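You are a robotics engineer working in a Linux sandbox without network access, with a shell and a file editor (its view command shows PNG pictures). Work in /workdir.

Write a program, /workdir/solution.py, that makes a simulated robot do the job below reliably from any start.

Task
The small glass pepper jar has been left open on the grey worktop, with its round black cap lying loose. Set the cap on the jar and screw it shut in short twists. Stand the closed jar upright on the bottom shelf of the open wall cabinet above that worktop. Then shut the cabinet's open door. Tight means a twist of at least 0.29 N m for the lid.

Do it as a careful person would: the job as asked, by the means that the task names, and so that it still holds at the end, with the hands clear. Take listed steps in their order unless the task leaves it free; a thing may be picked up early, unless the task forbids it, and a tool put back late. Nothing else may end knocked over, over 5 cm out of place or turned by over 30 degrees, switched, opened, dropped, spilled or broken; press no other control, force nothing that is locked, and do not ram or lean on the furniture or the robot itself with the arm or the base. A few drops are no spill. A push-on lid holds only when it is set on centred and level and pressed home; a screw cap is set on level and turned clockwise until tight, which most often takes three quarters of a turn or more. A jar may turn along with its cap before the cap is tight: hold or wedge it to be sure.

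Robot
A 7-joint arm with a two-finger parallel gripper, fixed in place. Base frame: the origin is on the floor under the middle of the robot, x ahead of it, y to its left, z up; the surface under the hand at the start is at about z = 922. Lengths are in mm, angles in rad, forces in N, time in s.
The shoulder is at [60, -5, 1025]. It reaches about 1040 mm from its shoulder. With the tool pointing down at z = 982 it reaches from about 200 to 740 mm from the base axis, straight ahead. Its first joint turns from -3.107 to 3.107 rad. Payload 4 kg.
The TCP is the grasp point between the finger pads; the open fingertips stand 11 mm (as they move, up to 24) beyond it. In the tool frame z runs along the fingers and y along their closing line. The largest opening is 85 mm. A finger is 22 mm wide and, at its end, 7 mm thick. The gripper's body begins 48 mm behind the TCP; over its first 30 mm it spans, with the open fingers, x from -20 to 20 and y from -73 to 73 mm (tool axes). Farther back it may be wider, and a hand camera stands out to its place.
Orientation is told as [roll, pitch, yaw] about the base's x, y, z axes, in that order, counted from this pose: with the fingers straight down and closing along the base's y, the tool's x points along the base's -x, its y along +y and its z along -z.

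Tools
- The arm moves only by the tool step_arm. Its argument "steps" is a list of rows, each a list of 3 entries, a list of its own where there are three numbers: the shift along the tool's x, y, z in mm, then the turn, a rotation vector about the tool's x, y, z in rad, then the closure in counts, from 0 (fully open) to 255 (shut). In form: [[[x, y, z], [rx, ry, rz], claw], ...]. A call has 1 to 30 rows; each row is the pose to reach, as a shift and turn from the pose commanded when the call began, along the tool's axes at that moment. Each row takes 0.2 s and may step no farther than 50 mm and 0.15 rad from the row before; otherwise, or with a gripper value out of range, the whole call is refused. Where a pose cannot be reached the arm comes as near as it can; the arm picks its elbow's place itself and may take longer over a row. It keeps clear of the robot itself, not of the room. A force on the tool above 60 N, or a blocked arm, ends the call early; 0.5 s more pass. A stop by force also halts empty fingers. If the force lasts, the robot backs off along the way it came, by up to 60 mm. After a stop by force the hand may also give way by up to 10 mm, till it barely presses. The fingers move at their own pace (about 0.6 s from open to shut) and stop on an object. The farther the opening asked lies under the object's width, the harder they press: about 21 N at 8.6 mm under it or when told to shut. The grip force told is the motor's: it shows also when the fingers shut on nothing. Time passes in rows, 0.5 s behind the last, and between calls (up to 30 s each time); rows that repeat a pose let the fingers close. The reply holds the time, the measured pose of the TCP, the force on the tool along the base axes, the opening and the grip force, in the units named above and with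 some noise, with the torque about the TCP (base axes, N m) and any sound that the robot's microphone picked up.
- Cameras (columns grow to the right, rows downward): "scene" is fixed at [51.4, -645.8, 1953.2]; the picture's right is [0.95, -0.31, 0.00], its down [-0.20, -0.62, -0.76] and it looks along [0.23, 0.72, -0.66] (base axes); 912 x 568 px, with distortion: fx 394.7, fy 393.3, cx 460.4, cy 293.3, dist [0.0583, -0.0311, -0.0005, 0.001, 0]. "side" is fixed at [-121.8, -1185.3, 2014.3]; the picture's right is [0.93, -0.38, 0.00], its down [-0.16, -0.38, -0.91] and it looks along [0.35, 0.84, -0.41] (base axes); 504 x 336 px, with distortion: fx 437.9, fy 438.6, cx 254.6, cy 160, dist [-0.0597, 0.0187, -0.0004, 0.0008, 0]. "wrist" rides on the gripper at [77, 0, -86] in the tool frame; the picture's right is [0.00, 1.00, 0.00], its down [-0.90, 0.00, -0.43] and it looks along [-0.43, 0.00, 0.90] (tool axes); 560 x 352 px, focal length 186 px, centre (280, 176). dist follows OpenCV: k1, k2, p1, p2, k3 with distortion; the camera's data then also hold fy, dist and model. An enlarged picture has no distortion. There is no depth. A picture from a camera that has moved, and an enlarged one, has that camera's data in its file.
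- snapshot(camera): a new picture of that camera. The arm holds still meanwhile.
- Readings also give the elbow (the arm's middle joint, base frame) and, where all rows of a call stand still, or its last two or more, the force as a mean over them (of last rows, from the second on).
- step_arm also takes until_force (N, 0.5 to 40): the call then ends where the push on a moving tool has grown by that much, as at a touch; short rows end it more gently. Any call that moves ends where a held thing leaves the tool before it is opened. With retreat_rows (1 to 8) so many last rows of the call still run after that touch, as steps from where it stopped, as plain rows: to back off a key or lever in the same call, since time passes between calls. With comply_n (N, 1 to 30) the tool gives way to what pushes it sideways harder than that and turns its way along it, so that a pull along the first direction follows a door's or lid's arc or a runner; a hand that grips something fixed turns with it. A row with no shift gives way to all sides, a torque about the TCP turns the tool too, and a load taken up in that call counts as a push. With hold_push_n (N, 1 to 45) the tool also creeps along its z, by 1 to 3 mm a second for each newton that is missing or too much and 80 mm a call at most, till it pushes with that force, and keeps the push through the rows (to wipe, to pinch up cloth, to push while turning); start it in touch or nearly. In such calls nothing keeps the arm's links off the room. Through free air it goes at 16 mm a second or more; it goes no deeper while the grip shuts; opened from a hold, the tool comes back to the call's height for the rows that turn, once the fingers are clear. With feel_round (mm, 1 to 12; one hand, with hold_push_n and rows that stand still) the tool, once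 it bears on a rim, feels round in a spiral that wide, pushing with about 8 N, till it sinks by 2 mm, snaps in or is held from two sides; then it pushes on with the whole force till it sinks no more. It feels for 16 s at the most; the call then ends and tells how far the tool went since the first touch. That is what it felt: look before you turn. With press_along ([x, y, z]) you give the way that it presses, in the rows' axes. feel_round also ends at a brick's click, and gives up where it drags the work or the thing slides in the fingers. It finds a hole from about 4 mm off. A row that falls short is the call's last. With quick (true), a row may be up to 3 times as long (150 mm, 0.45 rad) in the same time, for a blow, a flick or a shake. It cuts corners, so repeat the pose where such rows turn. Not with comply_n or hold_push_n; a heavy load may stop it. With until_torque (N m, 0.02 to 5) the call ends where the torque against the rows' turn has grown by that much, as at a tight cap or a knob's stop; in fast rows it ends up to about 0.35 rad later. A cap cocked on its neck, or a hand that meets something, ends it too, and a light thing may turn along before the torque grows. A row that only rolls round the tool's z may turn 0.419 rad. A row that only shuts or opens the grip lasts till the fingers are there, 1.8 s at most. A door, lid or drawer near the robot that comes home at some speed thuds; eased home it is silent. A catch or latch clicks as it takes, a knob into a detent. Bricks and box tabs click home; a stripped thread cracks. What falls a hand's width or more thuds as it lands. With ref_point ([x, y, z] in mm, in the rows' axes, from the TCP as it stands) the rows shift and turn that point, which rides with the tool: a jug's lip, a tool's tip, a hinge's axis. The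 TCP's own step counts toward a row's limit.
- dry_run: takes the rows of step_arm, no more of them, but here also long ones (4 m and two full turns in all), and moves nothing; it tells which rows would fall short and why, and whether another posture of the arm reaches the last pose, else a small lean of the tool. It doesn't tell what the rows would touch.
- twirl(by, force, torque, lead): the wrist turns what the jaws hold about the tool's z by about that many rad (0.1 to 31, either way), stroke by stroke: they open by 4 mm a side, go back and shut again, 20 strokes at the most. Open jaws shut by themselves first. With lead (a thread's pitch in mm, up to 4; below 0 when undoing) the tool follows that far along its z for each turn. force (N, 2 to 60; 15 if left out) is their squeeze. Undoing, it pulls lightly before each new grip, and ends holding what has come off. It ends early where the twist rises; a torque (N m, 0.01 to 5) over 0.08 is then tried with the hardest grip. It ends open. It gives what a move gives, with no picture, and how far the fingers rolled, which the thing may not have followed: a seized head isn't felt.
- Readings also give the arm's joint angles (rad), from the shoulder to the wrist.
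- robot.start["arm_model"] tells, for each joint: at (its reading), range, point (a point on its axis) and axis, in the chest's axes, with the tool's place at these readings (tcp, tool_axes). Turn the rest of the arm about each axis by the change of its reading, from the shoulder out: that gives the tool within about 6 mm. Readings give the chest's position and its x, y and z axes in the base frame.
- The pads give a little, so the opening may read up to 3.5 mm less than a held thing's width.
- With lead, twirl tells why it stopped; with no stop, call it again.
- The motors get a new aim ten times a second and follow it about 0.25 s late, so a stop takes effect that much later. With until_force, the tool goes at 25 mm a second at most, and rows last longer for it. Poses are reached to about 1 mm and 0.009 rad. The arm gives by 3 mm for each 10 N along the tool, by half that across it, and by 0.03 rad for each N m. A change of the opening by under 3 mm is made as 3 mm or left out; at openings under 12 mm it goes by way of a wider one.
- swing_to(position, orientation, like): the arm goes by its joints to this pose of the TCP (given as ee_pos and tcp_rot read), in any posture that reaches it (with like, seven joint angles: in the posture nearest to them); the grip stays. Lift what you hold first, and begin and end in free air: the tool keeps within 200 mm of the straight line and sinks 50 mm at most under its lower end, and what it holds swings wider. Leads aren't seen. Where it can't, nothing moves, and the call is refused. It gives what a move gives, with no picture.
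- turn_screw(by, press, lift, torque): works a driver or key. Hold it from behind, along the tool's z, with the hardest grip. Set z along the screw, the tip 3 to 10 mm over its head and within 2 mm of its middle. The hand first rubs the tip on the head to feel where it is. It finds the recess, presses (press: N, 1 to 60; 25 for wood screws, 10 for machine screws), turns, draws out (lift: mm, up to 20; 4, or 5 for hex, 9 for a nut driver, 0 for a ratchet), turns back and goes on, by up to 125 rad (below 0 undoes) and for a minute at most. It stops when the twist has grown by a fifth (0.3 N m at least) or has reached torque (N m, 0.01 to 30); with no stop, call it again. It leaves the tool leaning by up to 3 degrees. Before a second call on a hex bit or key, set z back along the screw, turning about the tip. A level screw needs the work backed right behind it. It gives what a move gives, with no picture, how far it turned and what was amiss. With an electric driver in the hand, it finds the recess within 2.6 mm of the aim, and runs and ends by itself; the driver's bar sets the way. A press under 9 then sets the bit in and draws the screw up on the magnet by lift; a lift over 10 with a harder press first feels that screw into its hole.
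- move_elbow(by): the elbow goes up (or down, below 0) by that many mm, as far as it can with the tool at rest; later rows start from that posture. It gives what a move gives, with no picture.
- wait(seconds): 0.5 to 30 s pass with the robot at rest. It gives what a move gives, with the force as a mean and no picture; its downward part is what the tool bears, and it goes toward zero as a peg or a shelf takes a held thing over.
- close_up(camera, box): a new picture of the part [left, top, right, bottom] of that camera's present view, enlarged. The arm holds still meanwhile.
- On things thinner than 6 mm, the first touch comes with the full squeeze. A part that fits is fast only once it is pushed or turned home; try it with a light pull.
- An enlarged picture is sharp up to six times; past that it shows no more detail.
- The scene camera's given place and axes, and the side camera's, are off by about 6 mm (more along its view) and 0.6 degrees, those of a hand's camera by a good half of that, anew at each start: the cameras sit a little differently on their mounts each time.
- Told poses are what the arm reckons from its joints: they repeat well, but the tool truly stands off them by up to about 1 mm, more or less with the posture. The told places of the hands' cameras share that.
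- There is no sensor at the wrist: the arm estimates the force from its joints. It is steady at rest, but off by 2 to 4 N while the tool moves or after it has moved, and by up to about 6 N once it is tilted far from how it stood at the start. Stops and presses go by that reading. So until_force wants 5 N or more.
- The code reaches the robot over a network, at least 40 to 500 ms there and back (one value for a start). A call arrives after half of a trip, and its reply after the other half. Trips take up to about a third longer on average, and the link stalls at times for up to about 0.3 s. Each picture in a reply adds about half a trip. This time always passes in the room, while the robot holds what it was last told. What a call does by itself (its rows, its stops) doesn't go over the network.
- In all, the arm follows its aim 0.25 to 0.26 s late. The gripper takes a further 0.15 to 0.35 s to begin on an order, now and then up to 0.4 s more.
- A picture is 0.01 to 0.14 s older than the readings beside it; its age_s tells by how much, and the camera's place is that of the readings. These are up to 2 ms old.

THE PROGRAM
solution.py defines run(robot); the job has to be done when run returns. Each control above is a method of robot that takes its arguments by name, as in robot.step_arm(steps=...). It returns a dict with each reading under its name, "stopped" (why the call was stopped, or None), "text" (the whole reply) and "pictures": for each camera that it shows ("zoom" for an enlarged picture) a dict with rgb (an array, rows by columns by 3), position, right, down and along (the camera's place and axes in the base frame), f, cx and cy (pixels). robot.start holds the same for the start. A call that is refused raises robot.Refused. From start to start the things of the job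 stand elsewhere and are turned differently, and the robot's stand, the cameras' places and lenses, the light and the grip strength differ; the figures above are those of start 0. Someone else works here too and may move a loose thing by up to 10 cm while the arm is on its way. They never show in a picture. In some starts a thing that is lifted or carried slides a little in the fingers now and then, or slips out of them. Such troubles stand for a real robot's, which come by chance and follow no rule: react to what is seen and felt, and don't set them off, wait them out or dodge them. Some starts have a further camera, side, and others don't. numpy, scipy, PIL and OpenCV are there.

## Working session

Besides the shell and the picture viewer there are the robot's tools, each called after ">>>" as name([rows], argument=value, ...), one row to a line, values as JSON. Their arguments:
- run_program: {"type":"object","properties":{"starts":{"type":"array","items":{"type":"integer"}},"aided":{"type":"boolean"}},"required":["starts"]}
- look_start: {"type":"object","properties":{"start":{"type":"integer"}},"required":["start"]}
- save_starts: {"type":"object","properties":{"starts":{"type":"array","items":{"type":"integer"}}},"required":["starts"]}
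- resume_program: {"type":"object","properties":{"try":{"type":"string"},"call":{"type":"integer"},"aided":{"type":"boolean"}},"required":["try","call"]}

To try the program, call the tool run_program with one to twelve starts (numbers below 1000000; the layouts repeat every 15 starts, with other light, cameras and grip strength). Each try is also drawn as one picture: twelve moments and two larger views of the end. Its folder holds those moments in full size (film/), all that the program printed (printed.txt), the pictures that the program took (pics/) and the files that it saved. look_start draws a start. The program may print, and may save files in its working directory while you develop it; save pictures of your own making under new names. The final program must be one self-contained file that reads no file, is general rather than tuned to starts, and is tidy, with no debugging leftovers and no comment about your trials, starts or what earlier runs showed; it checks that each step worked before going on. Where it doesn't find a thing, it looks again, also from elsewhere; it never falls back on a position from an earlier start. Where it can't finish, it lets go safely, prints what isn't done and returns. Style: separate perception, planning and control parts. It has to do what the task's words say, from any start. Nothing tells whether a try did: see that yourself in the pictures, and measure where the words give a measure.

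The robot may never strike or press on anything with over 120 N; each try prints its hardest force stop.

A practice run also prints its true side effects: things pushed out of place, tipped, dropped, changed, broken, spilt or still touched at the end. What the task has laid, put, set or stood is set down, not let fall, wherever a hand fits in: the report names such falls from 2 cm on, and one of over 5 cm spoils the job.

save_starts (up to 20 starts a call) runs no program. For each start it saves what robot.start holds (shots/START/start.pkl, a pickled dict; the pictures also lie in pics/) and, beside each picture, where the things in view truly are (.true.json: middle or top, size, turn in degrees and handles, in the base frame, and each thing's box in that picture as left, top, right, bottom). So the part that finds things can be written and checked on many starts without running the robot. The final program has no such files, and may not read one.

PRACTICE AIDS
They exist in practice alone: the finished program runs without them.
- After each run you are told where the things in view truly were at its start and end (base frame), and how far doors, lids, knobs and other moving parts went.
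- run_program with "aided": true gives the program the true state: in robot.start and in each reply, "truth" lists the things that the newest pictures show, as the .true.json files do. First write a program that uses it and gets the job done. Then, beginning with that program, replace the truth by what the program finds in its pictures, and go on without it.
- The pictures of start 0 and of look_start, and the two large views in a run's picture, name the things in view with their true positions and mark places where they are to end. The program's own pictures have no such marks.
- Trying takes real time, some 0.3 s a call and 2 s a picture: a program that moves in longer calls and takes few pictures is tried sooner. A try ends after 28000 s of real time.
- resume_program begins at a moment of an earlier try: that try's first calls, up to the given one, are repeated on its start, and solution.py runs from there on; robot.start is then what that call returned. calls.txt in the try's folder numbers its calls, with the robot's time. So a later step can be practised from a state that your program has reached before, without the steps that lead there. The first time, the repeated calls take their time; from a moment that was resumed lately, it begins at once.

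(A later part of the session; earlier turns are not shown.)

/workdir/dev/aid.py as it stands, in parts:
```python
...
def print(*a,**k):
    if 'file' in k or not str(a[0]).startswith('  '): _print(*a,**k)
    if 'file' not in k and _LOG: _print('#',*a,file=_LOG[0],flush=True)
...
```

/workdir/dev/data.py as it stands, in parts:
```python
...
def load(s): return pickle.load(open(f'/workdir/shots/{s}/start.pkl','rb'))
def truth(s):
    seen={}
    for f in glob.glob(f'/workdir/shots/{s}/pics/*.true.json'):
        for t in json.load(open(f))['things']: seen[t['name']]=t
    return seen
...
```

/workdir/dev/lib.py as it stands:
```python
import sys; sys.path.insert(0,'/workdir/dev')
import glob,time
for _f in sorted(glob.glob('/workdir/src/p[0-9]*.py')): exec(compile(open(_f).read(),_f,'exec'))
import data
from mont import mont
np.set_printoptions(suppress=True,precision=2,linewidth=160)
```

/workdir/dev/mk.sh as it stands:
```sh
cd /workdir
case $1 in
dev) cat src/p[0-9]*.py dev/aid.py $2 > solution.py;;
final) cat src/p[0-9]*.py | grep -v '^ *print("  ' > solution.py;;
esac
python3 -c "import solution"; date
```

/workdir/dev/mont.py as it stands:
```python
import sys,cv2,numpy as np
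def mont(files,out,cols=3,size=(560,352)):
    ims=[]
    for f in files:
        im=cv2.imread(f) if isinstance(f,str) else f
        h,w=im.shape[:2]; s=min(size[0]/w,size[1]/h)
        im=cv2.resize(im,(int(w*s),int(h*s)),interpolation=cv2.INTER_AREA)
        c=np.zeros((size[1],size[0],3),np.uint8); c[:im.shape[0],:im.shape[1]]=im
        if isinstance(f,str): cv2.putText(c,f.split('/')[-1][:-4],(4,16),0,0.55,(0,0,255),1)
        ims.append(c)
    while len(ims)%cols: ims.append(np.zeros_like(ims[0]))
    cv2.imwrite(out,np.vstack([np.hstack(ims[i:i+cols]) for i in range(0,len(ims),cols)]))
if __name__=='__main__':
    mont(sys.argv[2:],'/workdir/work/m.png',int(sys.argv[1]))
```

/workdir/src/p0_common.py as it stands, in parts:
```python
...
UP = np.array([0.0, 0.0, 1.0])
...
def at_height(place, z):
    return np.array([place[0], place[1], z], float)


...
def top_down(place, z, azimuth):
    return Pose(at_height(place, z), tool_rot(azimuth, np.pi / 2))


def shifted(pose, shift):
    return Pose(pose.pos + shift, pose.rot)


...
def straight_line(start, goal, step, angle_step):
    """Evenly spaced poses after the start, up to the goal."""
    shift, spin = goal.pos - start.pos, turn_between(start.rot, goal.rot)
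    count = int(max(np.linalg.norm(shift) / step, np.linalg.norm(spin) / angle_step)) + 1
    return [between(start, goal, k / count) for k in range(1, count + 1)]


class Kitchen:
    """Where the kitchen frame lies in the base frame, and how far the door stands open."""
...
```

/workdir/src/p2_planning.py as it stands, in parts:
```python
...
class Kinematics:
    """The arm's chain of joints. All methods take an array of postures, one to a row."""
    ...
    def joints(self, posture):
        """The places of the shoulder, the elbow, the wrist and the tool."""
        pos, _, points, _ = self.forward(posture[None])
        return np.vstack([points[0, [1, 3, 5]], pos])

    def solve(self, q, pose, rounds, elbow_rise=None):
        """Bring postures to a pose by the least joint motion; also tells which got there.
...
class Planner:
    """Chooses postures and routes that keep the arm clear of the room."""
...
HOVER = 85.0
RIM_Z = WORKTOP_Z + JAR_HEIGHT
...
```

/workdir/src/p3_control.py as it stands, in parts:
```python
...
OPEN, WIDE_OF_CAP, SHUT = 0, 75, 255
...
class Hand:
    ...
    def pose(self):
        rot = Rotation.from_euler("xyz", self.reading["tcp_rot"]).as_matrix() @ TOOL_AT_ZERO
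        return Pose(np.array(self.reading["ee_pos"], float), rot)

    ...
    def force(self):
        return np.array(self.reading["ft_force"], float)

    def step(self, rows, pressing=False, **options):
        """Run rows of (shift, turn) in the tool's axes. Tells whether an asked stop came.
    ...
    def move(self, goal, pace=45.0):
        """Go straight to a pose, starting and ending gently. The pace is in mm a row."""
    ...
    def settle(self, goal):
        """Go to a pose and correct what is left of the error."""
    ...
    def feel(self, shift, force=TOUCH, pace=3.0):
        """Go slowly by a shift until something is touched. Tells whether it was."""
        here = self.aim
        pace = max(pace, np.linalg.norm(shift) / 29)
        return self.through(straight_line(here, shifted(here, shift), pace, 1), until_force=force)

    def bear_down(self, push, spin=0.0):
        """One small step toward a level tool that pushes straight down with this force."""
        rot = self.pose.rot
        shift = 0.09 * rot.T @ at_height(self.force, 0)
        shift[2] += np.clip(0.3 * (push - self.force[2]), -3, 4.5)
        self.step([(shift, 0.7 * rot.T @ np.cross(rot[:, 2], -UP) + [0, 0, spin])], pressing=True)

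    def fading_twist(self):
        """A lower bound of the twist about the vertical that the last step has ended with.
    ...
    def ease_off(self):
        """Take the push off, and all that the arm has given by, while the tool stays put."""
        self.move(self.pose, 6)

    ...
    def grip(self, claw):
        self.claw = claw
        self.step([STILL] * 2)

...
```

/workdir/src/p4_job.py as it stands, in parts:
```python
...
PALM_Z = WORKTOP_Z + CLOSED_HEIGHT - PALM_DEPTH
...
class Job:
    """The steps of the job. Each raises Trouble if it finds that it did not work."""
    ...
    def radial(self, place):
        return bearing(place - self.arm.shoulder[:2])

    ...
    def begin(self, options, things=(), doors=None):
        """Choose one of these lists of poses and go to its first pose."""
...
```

```bash
cd /workdir && cat > dev/z2.py <<'E'
def _run(robot):
    job=Job(robot); h=job.hand; Z=np.zeros(3)
    k=job.kitchen=job.eyes.kitchen=Kitchen(725,246,0.0); job.planner=Planner(job.arm,k)
    def tr():
        robot.snapshot(camera='wrist'); j=robot.truth['spice jar']; l=robot.truth['lid']
        job.jar=np.array(j['centre'][:2]); return (l['yaw']-j['yaw']+180)%360-180
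    tr(); az=job.radial(job.jar)+0.5
    def gauge():
        h.move(top_down(job.jar,PALM_Z+40,az),25); tr()
        h.settle(top_down(job.jar,PALM_Z+18,az)); h.grip(SHUT); A=[]
        for i in range(7):
            h.step([(Z,[0,0,np.radians(2+1/7)])]); A.append(tr())
        h.grip(OPEN); h.move(top_down(job.jar,PALM_Z+30,az),25); tr()
        return round(float(np.mean(A)),2)
    def press(push):
        h.settle(top_down(job.jar,PALM_Z+7,az)); h.feel(-14*UP)
        for _ in range(14):
            if h.force[2]<push-4: h.bear_down(push)
    def trial(name,push,fn):
        try:
            press(push); F=fn(push); h.ease_off()
        except Trouble as t: F=str(t)[:60]
        h.move(shifted(h.pose,25*UP),15)
        print(name,push,gauge(),F)
    def steps(spin,n):
        def fn(push):
            F=[]
            for _ in range(n): h.bear_down(push,spin); F.append(h.force[2])
            return np.round([np.mean(F),np.max(F)],1)
        return fn
    def long(spin,n):
        def fn(push):
            for _ in range(4): h.bear_down(push,0.06)
            f=h.force
            h.step([(Z,[0,0,spin*i]) for i in range(1,n+1)],pressing=True)
            return f,h.force
        return fn
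    print('start',gauge())
    for push in (20,30,40,48): trial('steps',push,steps(0.08,12))
    for _ in range(3): trial('steps',56.5,steps(0.08,14))
    trial('slow',56.5,long(0.02,30))
    trial('fine',56.5,steps(0.02,25))
    trial('fast',55,long(0.4,2))
    trial('fast',55,steps(0.25,4))
    trial('steps',56.5,steps(0.08,14))
E
bash dev/mk.sh dev dev/z2.py
```

```text
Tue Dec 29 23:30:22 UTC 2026
```

>>> resume_program(try="043_start311", call=75, aided=true)

```text
start 311: the program ran to its end; ended at 591 s after 567 calls; force stops 0; side effects: none; picture: runs/048_start311/film.png
truly, at the start (base frame, mm): spice jar middle [651.0, -155.0, 972.0], turned -127.0 degrees; near wall cabinet left door middle [448.0, 237.0, 1748.0], turned to 90.0 degrees (shut 0.0, open 100.0); lid middle [550.0, -100.0, 931.0], turned 0.0 degrees; near base cabinet drawer middle [612.0, -48.0, 772.0], slid to 0.0 (shut 0.0, open 360.0)
truly, at the end (base frame, mm): spice jar middle [581.0, -240.0, 972.0], turned 42.0 degrees; near wall cabinet left door middle [448.0, 237.0, 1748.0], turned to 90.0 degrees (shut 0.0, open 100.0); lid middle [581.0, -240.0, 1017.0], turned -66.0 degrees; near base cabinet drawer middle [612.0, -48.0, 772.0], slid to 0.0 (shut 0.0, open 360.0)
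truly, parts that move: near wall cabinet left door turns from 0 (shut) to 100 (open) degrees: 90 at the start, 90 to 90 on the way, 90 at the end; near base cabinet drawer slides from 0 (shut) to 360 (open) mm: 0 at the start, 0 to 0 on the way, 0 at the end
start -95.14
steps 20 -96.14 [19.6 21.2]
steps 30 -98.57 [29.8 31. ]
steps 40 -101.14 [39.6 40.9]
steps 48 -103.57 [47.3 48.4]
steps 56.5 -106.43 [56.1 57.1]
steps 56.5 -106.43 [56.2 58.2]
steps 56.5 -106.43 [56.2 57.6]
slow 56.5 -106.71 (array([-2.3,  4.1, 56.2]), array([ 5.7,  1.4, 56.5]))
fine 56.5 -106.29 [56.1 57.7]
fast 55 -107.57 (array([-1.1, -0.2, 54.2]), array([-0.8, -1.5, 56.5]))
fast 55 -108.0 [54.1 55. ]
steps 56.5 -108.0 [56.1 57.8]
```

```bash
cd /workdir && python3 - <<'E'
s=open('dev/z2.py').read()
s=s[:s.index("    print('start',gauge())")]+'''    def quick(spin,n):
        def fn(push):
            F=[]
            for _ in range(n):
                h.bear_down(push); h.step([(Z,[0,0,spin])],pressing=True,quick=True); F.append(h.force[2])
            return np.round([np.mean(F),np.max(F)],1)
        return fn
    def loosen():
        nonlocal az
        az-=1.0
        trial('  loosen',56,steps(-0.4,1))
        az+=1.0
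    trial('0.15',56,steps(0.15,8)); trial('0.15',56,steps(0.15,8))
    trial('0.25',56,steps(0.25,5)); trial('0.25',56,steps(0.25,5))
    trial('0.4',56,steps(0.4,3)); trial('0.4',56,steps(0.4,3))
    trial('quick 0.6',56,quick(0.6,2)); trial('quick 1.2',56,quick(1.2,1))
    az-=1.0
    trial('loosen',56,steps(-0.4,1))
'''
open('dev/z3.py','w').write(s)
E
bash dev/mk.sh dev dev/z3.py
```

```text
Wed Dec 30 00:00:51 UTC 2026
```

>>> resume_program(try="043_start311", call=75, aided=true)

```text
start 311: the program ran to its end; ended at 332 s after 251 calls; force stops 1, the hardest at 60 N; side effects: spice jar/cap is still touched; picture: runs/049_start311/film.png
truly, at the start (base frame, mm): spice jar middle [651.0, -155.0, 972.0], turned -127.0 degrees; near wall cabinet left door middle [448.0, 237.0, 1748.0], turned to 90.0 degrees (shut 0.0, open 100.0); lid middle [550.0, -100.0, 931.0], turned 0.0 degrees; near base cabinet drawer middle [612.0, -48.0, 772.0], slid to 0.0 (shut 0.0, open 360.0)
truly, at the end (base frame, mm): spice jar middle [572.0, -248.0, 972.0], turned 42.0 degrees; near wall cabinet left door middle [448.0, 237.0, 1748.0], turned to 90.0 degrees (shut 0.0, open 100.0); lid middle [572.0, -248.0, 1017.0], turned -67.0 degrees; near base cabinet drawer middle [612.0, -48.0, 772.0], slid to 0.0 (shut 0.0, open 360.0)
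truly, parts that move: near wall cabinet left door turns from 0 (shut) to 100 (open) degrees: 90 at the start, 90 to 90 on the way, 90 at the end; near base cabinet drawer slides from 0 (shut) to 360 (open) mm: 0 at the start, 0 to 0 on the way, 0 at the end
0.15 56 -106.0 [55.5 56.7]
0.15 56 -106.14 [55.3 57.4]
0.25 56 -107.86 stopped in row 1: the force on the tool passed its limit at 
0.25 56 -107.71 [56.1 58.7]
0.4 56 -109.0 [56.4 57.8]
0.4 56 -108.57 [55. 56.]
n
    h.bear_down(push); h.step([(Z,[0,0,spin])],pressing=True,quick=True); F.append(h.force[2])
                       ~~~~~~^^^^^^^^^^^^^^^^^^^^^^^^^^^^^^^^^^^^^^^^^^^
  File "solution.py", line 1066, in step
    self.reading = self.robot.step_arm(steps=steps, **options)
                   ~~~~~~~~~~~~~~~~~~~^^^^^^^^^^^^^^^^^^^^^^^^
  File "solution.py", line 1581, in call
    try: r=getattr(s._r,name)(**k)
           ~~~~~~~~~~~~~~~~~~^^^^^
           ~~~~~~~~~~~~^^
Refused: row 1 steps farther than a row can; nothing moved
```

```bash
cd /workdir && python3 - <<'E'
s=open('dev/z2.py').read()
s=s[:s.index("    print('start',gauge())")]+'''    def firm(push):
        press(push)
        for _ in range(6):
            h.bear_down(push)
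            if abs(h.force[2]-push)<1: break
    def stroke(**k): return h.step([(Z,[0,0,0.41])],pressing=True,**k)
    for T in (0.03,0.06,0.09,0.12):
        R=[]
        for i in range(6):
            h.settle(top_down(job.jar,PALM_Z+7,az)); h.move(top_down(job.jar,PALM_Z+4,az)); R.append(int(stroke(until_torque=T)))
        print('air',T,R)
    def fn(push):
        F=[]
        for _ in range(3):
            for _ in range(6):
                h.bear_down(push)
                if abs(h.force[2]-push)<1: break
            a=h.force[2]; stroke(); F.append((round(float(a),1),round(float(h.force[2]),1),round(float(h.fading_twist()),2)))
        return F
    for _ in range(3): trial('brisk',55,fn)
    for T in (0.30,0.34,0.38,0.42,0.46):
        R=[]
        for i in range(6):
            try:
                firm(55); R.append(int(stroke(until_torque=T))); h.ease_off()
            except Trouble as t: R.append('F')
            h.move(shifted(h.pose,25*UP),15); tr()
        print('load',T,R)
    print(gauge())
'''
open('dev/z4.py','w').write(s)
E
bash dev/mk.sh dev dev/z4.py
```

```text
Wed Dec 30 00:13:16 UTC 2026
```

>>> resume_program(try="043_start311", call=75, aided=true)

```text
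start 311: the program ran to its end; ended at 857 s after 737 calls; force stops 0; side effects: none; picture: runs/050_start311/film.png
truly, at the start (base frame, mm): spice jar middle [651.0, -155.0, 972.0], turned -127.0 degrees; near wall cabinet left door middle [448.0, 237.0, 1748.0], turned to 90.0 degrees (shut 0.0, open 100.0); lid middle [550.0, -100.0, 931.0], turned 0.0 degrees; near base cabinet drawer middle [612.0, -48.0, 772.0], slid to 0.0 (shut 0.0, open 360.0)
truly, at the end (base frame, mm): spice jar middle [568.0, -255.0, 972.0], turned -69.0 degrees; near wall cabinet left door middle [448.0, 237.0, 1748.0], turned to 90.0 degrees (shut 0.0, open 100.0); lid middle [568.0, -255.0, 1017.0], turned -176.0 degrees; near base cabinet drawer middle [612.0, -48.0, 772.0], slid to 0.0 (shut 0.0, open 360.0)
truly, parts that move: near wall cabinet left door turns from 0 (shut) to 100 (open) degrees: 90 at the start, 90 to 90 on the way, 90 at the end; near base cabinet drawer slides from 0 (shut) to 360 (open) mm: 0 at the start, 0 to 0 on the way, 0 at the end
air 0.03 [1, 1, 1, 0, 1, 1]
air 0.06 [0, 0, 0, 0, 0, 1]
air 0.09 [0, 0, 0, 0, 0, 0]
air 0.12 [0, 0, 0, 0, 0, 0]
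brisk 55 -105.43 [(54.1, 53.8, 0.32), (54.2, 54.4, 0.3), (54.1, 55.4, 0.21)]
brisk 55 -105.43 [(54.5, 54.6, 0.31), (54.9, 55.1, 0.19), (54.9, 54.4, 0.32)]
brisk 55 -105.43 [(54.4, 55.1, 0.22), (54.9, 55.2, 0.31), (55.3, 55.5, 0.3)]
load 0.3 [1, 0, 0, 0, 1, 0]
load 0.34 [0, 0, 1, 1, 0, 1]
load 0.38 [0, 0, 0, 0, 0, 0]
load 0.42 [0, 0, 0, 0, 0, 0]
load 0.46 [0, 0, 0, 0, 0, 0]
-106.57
```

```bash
cd /workdir && grep -n "0.4 56\|0.25 56" runs/049_start311/log.txt | head; awk '/trial\/fn\/bear_down/' runs/049_start311/log.txt | tail -16 | cut -c1-175; python3 - <<'E'
s=open('dev/z2.py').read()
s=s[:s.index("    print('start',gauge())")]+'''    def bear(push,spin=0.0,side=Z,lean=Z):
        rot=h.pose.rot
        shift=0.09*rot.T@at_height(h.force-side,0); shift[2]+=np.clip(0.3*(push-h.force[2]),-3,4.5)
        h.step([(shift,0.7*rot.T@(np.cross(rot[:,2],-UP)+lean)+[0,0,spin])],pressing=True)
    def var(spin,n,null=0,rows=1,pure=False,**k):
        def fn(push):
            F=[]
            for _ in range(n):
                for _ in range(null): bear(push,**k)
                if pure: h.step([(Z,[0,0,spin*i]) for i in range(1,rows+1)],pressing=True)
                else: bear(push,spin,**k)
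                F.append(h.force)
            return np.mean(F,0),np.array(F)[-3:].ravel()
        return fn
    def loosen():
        press(56)
        for _ in range(3): h.bear_down(56)
        for _ in range(3): h.bear_down(56,-0.06)
        h.ease_off(); h.move(shifted(h.pose,25*UP),15); print('loose',tr(),end=' ')
    X=np.array([1.,0,0]);Y=np.array([0,1.,0])
    for name,fn in [('A slow',var(0.08,12)),('B 0.4',var(0.4,3)),('C pure null',var(0.4,3,3,1,True)),('D long',var(0.4,1,3,3,True)),
        ('E side',var(0.08,12,side=5*X)),('F lean',var(0.08,12,lean=0.015*X)),('G 0.4 null',var(0.4,3,3)),('H pure raw',var(0.4,3,0,1,True)),('B 0.4',var(0.4,3)),('A slow',var(0.08,12))]:
        trial(name,40,fn)
        try: loosen()
        except Trouble as t: print('stop'); h.move(shifted(h.pose,25*UP),15); tr()
'''
open('dev/z5.py','w').write(s)
E
bash dev/mk.sh dev dev/z5.py
```

```text
128:# 0.25 56 -107.86 stopped in row 1: the force on the tool passed its limit at 
168:# 0.25 56 -107.71 [56.1 58.7]
206:# 0.4 56 -109.0 [56.4 57.8]
244:# 0.4 56 -108.57 [55. 56.]
100 trial/fn/bear_down t 208.4 p [573.4, -239.7, 976.4] F [0.8, 3.1, 53.7] M [-0.38, -0.18, 0.28] w 85.2 0.1 q [-0.3   0.67  0.27  1.14 -0.17  1.35  0.37]  
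101 trial/fn/bear_down t 209.2 p [574.0, -240.0, 976.6] F [3.0, 2.4, 54.6] M [-0.3, -0.1, 0.28] w 85.2 0.0 q [-0.21  0.7   0.47  1.13 -0.3   1.39  0.21]  
102 trial/fn/bear_down t 209.9 p [574.5, -241.2, 976.3] F [3.4, 0.6, 56.9] M [-0.32, -0.11, 0.28] w 85.2 0.1 q [-0.12  0.73  0.68  1.13 -0.43  1.42  0.05]  
103 trial/fn/bear_down t 210.9 p [574.4, -242.5, 977.3] F [-0.9, 1.2, 3.7] M [-0.36, -0.05, 0.09] w 85.2 0.1 q [-0.06  0.76  0.82  1.14 -0.53  1.45 -0.05]  stops so far: 1, th
137 trial/fn/bear_down t 236.7 p [575.4, -242.9, 976.5] F [1.1, 0.5, 54.1] M [-0.24, 0.08, 0.24] w 85.2 0.0 q [-0.06  0.76  0.82  1.13 -0.53  1.45  0.61]  stops so far: 1, the
138 trial/fn/bear_down t 237.6 p [575.6, -243.7, 976.7] F [1.4, 0.1, 55.2] M [-0.32, 0.03, 0.25] w 85.2 0.0 q [-0.03  0.79  0.91  1.13 -0.59  1.48  0.4 ]  stops so far: 1, the
139 trial/fn/bear_down t 238.3 p [575.1, -244.6, 976.6] F [2.6, -0.5, 55.4] M [-0.24, 0.17, 0.24] w 85.2 0.0 q [-0.    0.81  1.    1.13 -0.65  1.51  0.19]  stops so far: 1, th
140 trial/fn/bear_down t 239.2 p [574.6, -244.9, 976.5] F [-0.1, 0.6, 58.7] M [-0.34, 0.22, 0.32] w 85.2 0.0 q [ 0.02  0.84  1.08  1.13 -0.72  1.54 -0.02]  stops so far: 1, th
141 trial/fn/bear_down t 240.0 p [573.8, -245.3, 976.5] F [1.3, -1.7, 57.2] M [-0.02, -0.08, 0.32] w 85.2 0.1 q [ 0.04  0.88  1.17  1.13 -0.78  1.57 -0.24]  stops so far: 1, t
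176 trial/fn/bear_down t 269.2 p [573.6, -247.4, 976.4] F [1.0, -0.8, 54.2] M [-0.05, 0.33, 0.19] w 84.8 0.1 q [ 0.04  0.89  1.21  1.13 -0.81  1.6   0.63]  stops so far: 1, th
177 trial/fn/bear_down t 270.2 p [571.9, -248.2, 976.6] F [-1.3, -0.6, 57.1] M [0.08, 0.2, 0.38] w 84.8 0.1 q [ 0.07  0.93  1.31  1.13 -0.89  1.64  0.27]  stops so far: 1, the
178 trial/fn/bear_down t 271.3 p [570.9, -248.0, 976.3] F [-5.2, -0.1, 57.8] M [0.29, -0.15, 0.37] w 84.8 0.2 q [ 0.09  0.98  1.41  1.15 -0.97  1.69 -0.09]  stops so far: 1, t
213 trial/fn/bear_down t 300.6 p [570.8, -248.2, 976.4] F [-2.9, 2.2, 53.5] M [0.08, -0.34, 0.34] w 85.2 0.1 q [ 0.07  0.92  1.3   1.15 -0.88  1.62  0.68]  stops so far: 1, th
214 trial/fn/bear_down t 301.7 p [570.7, -247.7, 976.5] F [-2.1, 5.1, 55.5] M [-0.13, -0.46, 0.43] w 85.2 0.0 q [ 0.09  0.97  1.4   1.14 -0.96  1.68  0.31]  stops so far: 1, t
215 trial/fn/bear_down t 302.7 p [570.9, -247.4, 976.4] F [0.3, 2.6, 56.0] M [0.05, -0.15, 0.25] w 85.2 0.0 q [ 0.1   1.02  1.5   1.15 -1.03  1.73 -0.05]  stops so far: 1, the
250 trial/fn/bear_down t 332.2 p [572.4, -247.9, 976.5] F [-1.1, 3.2, 54.7] M [0.01, 0.05, 0.05] w 85.2 0.0 q [ 0.07  0.92  1.28  1.15 -0.86  1.61  1.06]  stops so far: 1, the
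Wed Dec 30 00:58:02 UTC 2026
```

>>> resume_program(try="043_start311", call=75, aided=true)

```text
start 311: the program ran to its end; ended at 639 s after 606 calls; force stops 0; side effects: none; picture: runs/051_start311/film.png
truly, at the start (base frame, mm): spice jar middle [651.0, -155.0, 972.0], turned -127.0 degrees; near wall cabinet left door middle [448.0, 237.0, 1748.0], turned to 90.0 degrees (shut 0.0, open 100.0); lid middle [550.0, -100.0, 931.0], turned 0.0 degrees; near base cabinet drawer middle [612.0, -48.0, 772.0], slid to 0.0 (shut 0.0, open 360.0)
truly, at the end (base frame, mm): spice jar middle [564.0, -256.0, 972.0], turned -153.0 degrees; near wall cabinet left door middle [448.0, 237.0, 1748.0], turned to 90.0 degrees (shut 0.0, open 100.0); lid middle [564.0, -256.0, 1017.0], turned 96.0 degrees; near base cabinet drawer middle [612.0, -48.0, 772.0], slid to 0.0 (shut 0.0, open 360.0)
truly, parts that move: near wall cabinet left door turns from 0 (shut) to 100 (open) degrees: 90 at the start, 90 to 90 on the way, 90 at the end; near base cabinet drawer slides from 0 (shut) to 360 (open) mm: 0 at the start, 0 to 0 on the way, 0 at the end
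A slow 40 -101.43 (array([-0.  ,  0.72, 39.4 ]), array([ 0.6, -0.3, 39.7,  0.1, -0.2, 40.2, -0.6, -0.8, 39.6]))
loose -101.0 B 0.4 40 -109.14 (array([-0.13, -0.27, 39.33]), array([-0.6,  0.2, 36.4,  0.9, -0.7, 38.7, -0.7, -0.3, 42.9]))
loose -109.0 C pure null 40 -109.14 (array([-0.2 ,  0.53, 40.43]), array([ 0.4,  1.6, 39.6, -0.6,  0.4, 40.6, -0.4, -0.4, 41.1]))
loose -110.0 D long 40 -110.71 (array([ 1.5,  0. , 41.6]), array([ 1.5,  0. , 41.6]))
loose -111.0 E side 40 -111.0 (array([ 1.64, -0.33, 39.66]), array([ 1. , -1.3, 39.6,  1.9, -1.2, 42. ,  2.1, -1.6, 40.2]))
loose -111.0 F lean 40 -110.86 (array([ 1.07, -0.17, 39.57]), array([ 0.4, -1.1, 41.2,  2.9, -2.2, 39.6, -0.5, -0.7, 38.9]))
loose -111.0 G 0.4 null 40 -111.0 (array([ 0.3 ,  0.57, 39.  ]), array([ 0.1,  0.6, 38.8,  1.3,  0.5, 38.7, -0.5,  0.6, 39.5]))
loose -111.0 H pure raw 40 -111.29 (array([ 0.  ,  0.77, 39.37]), array([-0.6,  1. , 39.8,  0. ,  1.2, 38.6,  0.6,  0.1, 39.7]))
loose -111.0 B 0.4 40 -111.43 (array([ 0.4 ,  0.33, 40.37]), array([ 1.4,  1. , 40.6, -0.4, -0.9, 39.7,  0.2,  0.9, 40.8]))
loose -111.0 A slow 40 -111.29 (array([-0.28,  0.43, 39.56]), array([-1.5,  0.7, 39.2, -1.7,  1.8, 39.9,  0.9,  0.5, 39.8]))
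loose -111.0
```

```bash
cd /workdir && grep -c -i "crack" runs/05[01]_start311/log.txt; awk '/trial\/fn/' runs/051_start311/log.txt | sed -n 12,32p | cut -c1-165; python3 - <<'E'
s=open('dev/z5.py').read()
s=s[:s.index("    X=np.array([1.,0,0])")]+'''    def reset():
        job.begin([[top_down(job.jar,z,az) for z in (RIM_Z+HOVER,PALM_Z)]]); h.move(top_down(job.jar,PALM_Z+25,az),25)
    trial('slow',56,var(0.08,12))
    for name,push,fn in [('D',40,var(0.4,1,2,3,True))]*4+[('B',40,var(0.4,3))]*3+[('D',50,var(0.4,1,2,3,True))]*3+[('B',50,var(0.4,3))]*3:
        reset(); trial(name,push,fn)
'''
open('dev/z6.py','w').write(s)
E
bash dev/mk.sh dev dev/z6.py
```

```text
runs/050_start311/log.txt:0
runs/051_start311/log.txt:0
22 trial/fn/bear t 143.3 p [567.0, -237.8, 976.7] F [-0.6, -0.8, 39.6] M [-0.07, -0.12, 0.26] w 85.2 0.1 q [-0.31  0.65  0.25  1.16 -0.15  1.34 -0.34]  
76 trial/fn/bear t 189.1 p [570.6, -239.1, 976.7] F [-0.6, 0.2, 36.4] M [-0.1, -0.12, 0.28] w 85.2 0.0 q [-0.27  0.67  0.34  1.14 -0.21  1.36  0.26]  
77 trial/fn/bear t 190.0 p [570.7, -240.5, 976.8] F [0.9, -0.7, 38.7] M [-0.27, 0.12, 0.28] w 85.2 0.0 q [-0.12  0.71  0.66  1.15 -0.42  1.41 -0.01]  
78 trial/fn/bear t 190.8 p [569.6, -241.2, 976.7] F [-0.7, -0.3, 42.9] M [-0.09, 0.02, 0.23] w 85.2 0.0 q [ 0.    0.79  0.96  1.16 -0.62  1.48 -0.28]  
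132 trial/fn/bear t 236.8 p [570.5, -241.3, 976.6] F [-3.7, 2.9, 37.7] M [-0.22, -0.22, 0.02] w 85.2 0.0 q [-0.11  0.72  0.68  1.16 -0.43  1.4   0.8 ]  
133 trial/fn/bear t 237.6 p [570.5, -241.3, 976.5] F [-1.1, 0.7, 38.4] M [-0.13, -0.12, 0.01] w 85.2 0.1 q [-0.11  0.72  0.68  1.16 -0.43  1.41  0.8 ]  
134 trial/fn/bear t 238.4 p [570.4, -241.2, 976.6] F [-1.7, 1.1, 39.5] M [-0.16, -0.2, 0.0] w 85.2 0.1 q [-0.11  0.72  0.68  1.15 -0.43  1.41  0.8 ]  
135 _run/trial/fn t 239.2 p [570.4, -242.1, 976.6] F [0.4, 1.6, 39.6] M [-0.25, -0.17, 0.31] w 85.2 0.0 q [ 0.    0.8   0.99  1.15 -0.65  1.5   0.54]  
136 trial/fn/bear t 240.0 p [570.5, -242.1, 976.6] F [2.2, -0.2, 39.4] M [-0.12, 0.01, 0.25] w 85.2 0.0 q [ 0.    0.8   0.99  1.15 -0.65  1.5   0.54]  
137 trial/fn/bear t 240.8 p [570.5, -242.3, 976.6] F [1.9, -0.4, 40.9] M [-0.07, -0.04, 0.17] w 85.2 0.0 q [ 0.01  0.8   0.99  1.16 -0.65  1.49  0.54]  
138 trial/fn/bear t 241.6 p [570.5, -242.3, 976.6] F [1.7, -0.2, 41.3] M [-0.08, -0.05, 0.14] w 85.2 0.0 q [ 0.01  0.8   0.99  1.16 -0.65  1.49  0.54]  
139 _run/trial/fn t 242.4 p [569.2, -242.5, 976.8] F [-0.6, 0.4, 40.6] M [-0.08, -0.05, 0.27] w 85.2 0.1 q [ 0.08  0.91  1.28  1.16 -0.86  1.61  0.27]  
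140 trial/fn/bear t 243.2 p [569.2, -242.5, 976.8] F [-0.8, 0.1, 40.9] M [-0.04, -0.08, 0.2] w 85.2 0.1 q [ 0.08  0.91  1.29  1.16 -0.86  1.61  0.27]  
141 trial/fn/bear t 244.0 p [569.2, -242.5, 976.8] F [-0.8, 0.1, 40.9] M [-0.05, -0.07, 0.17] w 85.2 0.1 q [ 0.08  0.91  1.29  1.16 -0.86  1.61  0.26]  
142 trial/fn/bear t 244.8 p [569.1, -242.7, 976.8] F [1.1, -1.0, 40.8] M [0.06, -0.04, 0.26] w 85.2 0.0 q [ 0.09  0.91  1.29  1.16 -0.86  1.61  0.26]  
143 _run/trial/fn t 245.7 p [568.7, -242.3, 976.6] F [-0.4, -0.4, 41.1] M [-0.01, -0.13, 0.25] w 85.2 0.1 q [ 0.11  0.95  1.39  1.17 -0.93  1.65 -0.1 ]  
196 trial/fn/bear t 290.8 p [569.7, -241.8, 976.6] F [-2.4, 3.2, 38.6] M [-0.12, -0.44, -0.02] w 85.2 0.2 q [ 0.05  0.84  1.13  1.16 -0.74  1.54  1.  ]  
197 trial/fn/bear t 291.6 p [569.7, -241.8, 976.6] F [-2.3, 3.1, 38.5] M [-0.13, -0.44, -0.01] w 85.2 0.0 q [ 0.05  0.84  1.13  1.17 -0.74  1.54  1.  ]  
198 trial/fn/bear t 292.4 p [569.8, -241.9, 976.6] F [-1.2, 2.8, 39.7] M [-0.11, -0.38, 0.0] w 85.2 0.1 q [ 0.05  0.84  1.13  1.17 -0.74  1.54  1.  ]  
199 _run/trial/fn t 294.1 p [569.7, -243.1, 976.5] F [1.5, 0.0, 41.6] M [-0.31, -0.12, 0.22] w 85.2 0.1 q [ 0.09  0.96  1.39  1.15 -0.94  1.68 -0.09]  
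252 trial/fn/bear t 339.8 p [570.8, -243.6, 976.5] F [1.1, 1.2, 38.3] M [-0.24, 0.13, 0.32] w 85.2 0.1 q [ 0.05  0.85  1.14  1.16 -0.76  1.55  0.93]  
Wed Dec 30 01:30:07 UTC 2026
```

>>> resume_program(try="043_start311", call=75, aided=true)

```text
start 311: the program ran to its end; ended at 616 s after 543 calls; force stops 0; side effects: none; picture: runs/052_start311/film.png
truly, at the start (base frame, mm): spice jar middle [651.0, -155.0, 972.0], turned -127.0 degrees; near wall cabinet left door middle [448.0, 237.0, 1748.0], turned to 90.0 degrees (shut 0.0, open 100.0); lid middle [550.0, -100.0, 931.0], turned 0.0 degrees; near base cabinet drawer middle [612.0, -48.0, 772.0], slid to 0.0 (shut 0.0, open 360.0)
truly, at the end (base frame, mm): spice jar middle [572.0, -269.0, 972.0], turned 105.0 degrees; near wall cabinet left door middle [448.0, 237.0, 1748.0], turned to 90.0 degrees (shut 0.0, open 100.0); lid middle [572.0, -269.0, 1016.0], turned -15.0 degrees; near base cabinet drawer middle [612.0, -48.0, 772.0], slid to 0.0 (shut 0.0, open 360.0)
truly, parts that move: near wall cabinet left door turns from 0 (shut) to 100 (open) degrees: 90 at the start, 90 to 90 on the way, 90 at the end; near base cabinet drawer slides from 0 (shut) to 360 (open) mm: 0 at the start, 0 to 0 on the way, 0 at the end
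slow 56 -106.0 (array([-0.37,  0.33, 55.47]), array([ 1.6, -0.7, 55.3,  1.2,  1.4, 56.9,  1.5, -0.6, 56. ]))
D 40 -109.43 (array([ 1.4, -1.4, 43.2]), array([ 1.4, -1.4, 43.2]))
D 40 -112.71 (array([ 2. ,  0.9, 42.6]), array([ 2. ,  0.9, 42.6]))
D 40 -114.86 (array([-1.4, -1.4, 42.8]), array([-1.4, -1.4, 42.8]))
D 40 -115.0 (array([-0.4,  0.1, 41.1]), array([-0.4,  0.1, 41.1]))
B 40 -115.0 (array([ 0.67,  1.6 , 40.53]), array([ 1.6,  2. , 39.2, -0.3,  2.2, 40.8,  0.7,  0.6, 41.6]))
B 40 -115.57 (array([ 0.57,  2.3 , 39.33]), array([ 0.4,  2.7, 38.6,  0.5,  2.5, 39.3,  0.8,  1.7, 40.1]))
B 40 -115.86 (array([ 0.1 ,  0.03, 39.9 ]), array([-0.2,  2.2, 39. ,  0.4, -0.6, 38.8,  0.1, -1.5, 41.9]))
D 50 -116.0 (array([ 1.7, -1.5, 51.8]), array([ 1.7, -1.5, 51.8]))
D 50 -116.43 (array([ 1. , -2. , 52.4]), array([ 1. , -2. , 52.4]))
D 50 -117.71 (array([-0.8,  2. , 51.2]), array([-0.8,  2. , 51.2]))
B 50 -119.0 (array([ 0.33,  0.  , 49.3 ]), array([ 0.6,  1.2, 46.2, -0.8,  1.3, 49.9,  1.2, -2.5, 51.8]))
B 50 -119.14 (array([ 0.47, -1.03, 49.77]), array([ 0.2, -0.4, 47.6,  1.5, -1.9, 50.3, -0.3, -0.8, 51.4]))
B 50 -119.71 (array([ 1.43, -0.43, 48.73]), array([ 1.7,  0.9, 46.5,  1.1, -0.5, 48.3,  1.5, -1.7, 51.4]))
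```

```bash
cd /workdir && grep -B1 "_run/trial/fn " runs/052_start311/log.txt | grep -v '^--' | cut -c1-165; cat > /tmp/el.py <<'E'
import sys,re; sys.path.insert(0,'/workdir/dev')
from lib import *
arm=Kinematics(data.load(11))
L=[l for l in open('/workdir/runs/052_start311/log.txt') if ' q [' in l]
q=lambda l: np.array(re.search(r' q \[(.*?)\]',l)[1].split(),float)
for a,b in zip(L,L[1:]):
    if '_run/trial/fn ' in b:
        qa,qb=q(a),q(b); pa,pb=arm.pose(qa),arm.pose(qb); qq=qa[None]
        for p in straight_line(pa,pb,40,0.1): qq,_=arm.solve(qq,p,3)
        print('elbow',arm.joints(qa)[1],'->',arm.joints(qb)[1],'model',arm.joints(qq[0])[1])
E
python3 /tmp/el.py; grep -n "^14[2-9] " runs/043_start305/log.txt | cut -c1-260
```

```text
61 trial/fn/bear t 177.8 p [566.4, -237.6, 976.6] F [-4.4, 2.9, 38.1] M [-0.42, -0.15, 0.03] w 85.2 0.0 q [-0.43  0.65  0.04  1.16 -0.02  1.33  0.52]  
62 _run/trial/fn t 179.2 p [566.3, -239.8, 976.6] F [1.4, -1.4, 43.2] M [-0.14, 0.04, 0.13] w 85.2 0.2 q [ 0.01  0.79  0.98  1.17 -0.63  1.48 -0.26]  
98 trial/fn/bear t 211.5 p [566.6, -241.8, 976.6] F [-3.9, 2.5, 38.8] M [0.06, -0.33, 0.07] w 85.2 0.2 q [-0.42  0.65  0.06  1.16 -0.04  1.33  0.54]  
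99 _run/trial/fn t 213.0 p [567.4, -243.3, 976.5] F [2.0, 0.9, 42.6] M [-0.41, -0.12, -0.04] w 85.2 0.1 q [ 0.01  0.8   1.    1.17 -0.65  1.49 -0.25]  
135 trial/fn/bear t 245.8 p [569.9, -243.5, 976.5] F [-4.5, 2.9, 38.8] M [-0.5, -0.25, -0.03] w 84.8 0.0 q [-0.43  0.66  0.02  1.13 -0.01  1.34  0.51]  
136 _run/trial/fn t 247.2 p [568.8, -247.0, 976.5] F [-1.4, -1.4, 42.8] M [-0.22, 0.15, 0.17] w 84.8 0.1 q [-0.02  0.8   0.96  1.14 -0.63  1.5  -0.27]  
172 trial/fn/bear t 279.8 p [569.4, -246.7, 976.5] F [-2.9, 2.0, 38.1] M [-0.26, 0.06, -0.05] w 85.2 0.2 q [-0.45  0.67 -0.    1.13  0.    1.34  0.51]  
173 _run/trial/fn t 281.3 p [567.9, -248.4, 976.5] F [-0.4, 0.1, 41.1] M [-0.16, 0.22, 0.16] w 85.2 0.1 q [-0.03  0.79  0.93  1.15 -0.61  1.48 -0.27]  
324 trial/fn/bear t 417.9 p [572.5, -252.5, 976.4] F [-4.9, 2.3, 49.1] M [-0.25, -0.26, 0.07] w 85.2 0.0 q [-0.46  0.68  0.    1.1   0.    1.36  0.52]  
325 _run/trial/fn t 419.3 p [572.4, -254.5, 976.5] F [1.7, -1.5, 51.8] M [0.07, 0.03, 0.32] w 85.2 0.1 q [-0.04  0.81  0.94  1.11 -0.62  1.5  -0.27]  
363 trial/fn/bear t 453.7 p [572.9, -254.3, 976.2] F [-3.5, 2.0, 48.4] M [-0.33, 0.1, 0.09] w 85.2 0.0 q [-0.46  0.68  0.01  1.1  -0.01  1.36  0.53]  
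364 _run/trial/fn t 455.2 p [571.7, -256.6, 976.4] F [1.0, -2.0, 52.4] M [-0.04, 0.17, 0.16] w 85.2 0.1 q [-0.05  0.81  0.95  1.11 -0.63  1.51 -0.26]  
402 trial/fn/bear t 489.6 p [571.3, -257.5, 976.3] F [-3.9, 1.8, 49.0] M [0.22, -0.12, -0.01] w 85.2 0.1 q [-0.46  0.68  0.01  1.1  -0.    1.36  0.54]  
403 _run/trial/fn t 491.0 p [571.4, -258.3, 976.2] F [-0.8, 2.0, 51.2] M [-0.08, -0.24, 0.21] w 85.2 0.0 q [-0.05  0.8   0.95  1.12 -0.63  1.49 -0.25]  
elbow [ 289.34 -110.92 1359.55] -> [ 362.65   -5.01 1317.07] model [ 309.    -78.04 1354.77]
elbow [ 290.53 -108.67 1359.47] -> [ 365.61   -5.09 1313.98] model [ 311.17  -77.08 1353.35]
elbow [ 292.28 -112.27 1357.07] -> [ 365.22  -14.04 1314.08] model [ 311.9   -85.85 1350.6 ]
elbow [ 292.87 -118.29 1354.55] -> [ 362.08  -16.84 1317.2 ] model [ 309.87  -88.4  1351.48]
elbow [ 294.62 -122.07 1351.92] -> [ 367.7   -20.15 1311.07] model [ 315.36  -91.38 1346.37]
elbow [ 294.67 -122.09 1351.88] -> [ 367.51  -23.28 1311.04] model [ 313.98  -93.37 1346.89]
elbow [ 294.67 -122.09 1351.88] -> [ 364.63  -23.13 1314.11] model [ 310.48  -93.3  1349.64]
174:142 next_step/shut_door/grip t 258.1 p [635.2, -43.9, 1454.7] F [0.5, -1.0, -0.3] M [-0.27, -0.2, 0.15] w 0.0 24.7 q [-1.83  0.19 -1.92  1.39  0.3   0.45 -0.11]  mean force: [0.55, -1.09, -0.29]
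175:143 swing/swing_part/swing t 262.5 p [711.0, 13.2, 1310.6] F [1.1, -1.5, -0.5] M [-0.18, -0.17, 0.26] w 0.0 25.6 q [-1.05  0.33 -1.22  1.52  0.02  0.26  0.06] want [-1.05  0.33 -1.21  1.52 -0.01  0.26  0.08] 
176:144 swing/swing_part/swing t 265.2 p [751.9, 126.1, 1092.7] F [0.9, -1.0, 0.8] M [-0.29, 0.0, 0.09] w 0.0 25.2 q [-0.28  0.48 -0.53  1.66 -0.14  0.06  0.11] want [-0.27  0.48 -0.51  1.65 -0.31  0.07  0.27] 
177:145 swing/swing_part/swing t 267.7 p [834.5, 7.0, 1006.0] F [0.9, 0.3, 0.6] M [-0.2, -0.06, -0.16] w 0.0 25.4 q [ 0.19  0.7   0.16  1.66 -0.41 -0.39  0.55] want [ 0.17  0.7   0.13  1.66 -0.42 -0.4   0.58] 
178:146 swing/swing_part/swing t 270.2 p [850.8, 0.2, 1127.9] F [0.2, -1.4, -1.2] M [-0.45, -0.43, 0.24] w 0.0 25.0 q [ 0.4   0.83  0.38  1.65 -0.54 -1.    1.17] want [ 0.62  0.93  0.77  1.66 -0.53 -0.87  0.88] 
179:147 swing/swing_part/swing t 272.4 p [740.0, 194.0, 1242.8] F [-0.4, -1.1, -1.9] M [-0.5, -0.18, 0.52] w 0.0 25.4 q [ 0.78  0.8   0.44  1.73 -0.7  -1.44  1.48] want [ 1.44  1.04  1.09  1.8  -1.12 -1.46  1.5 ] the upper arm leant on something, up to 18 N st
181:148 next_step/withdraw/grip t 274.2 p [739.9, 193.6, 1242.2] F [-0.9, -1.0, -1.5] M [-0.54, -0.19, 0.55] w 85.1 0.0 q [ 0.78  0.81  0.44  1.74 -0.69 -1.44  1.47]  mean force: [-0.88, -1.04, -1.39] stops so far: 1
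182:149 next_step/withdraw/move t 275.7 p [741.3, 252.4, 1234.6] F [-0.6, -1.5, -1.1] M [-0.61, -0.35, 0.73] w 85.1 0.1 q [ 0.85  0.86  0.41  1.61 -0.79 -1.42  1.58]  stops so far: 1
```

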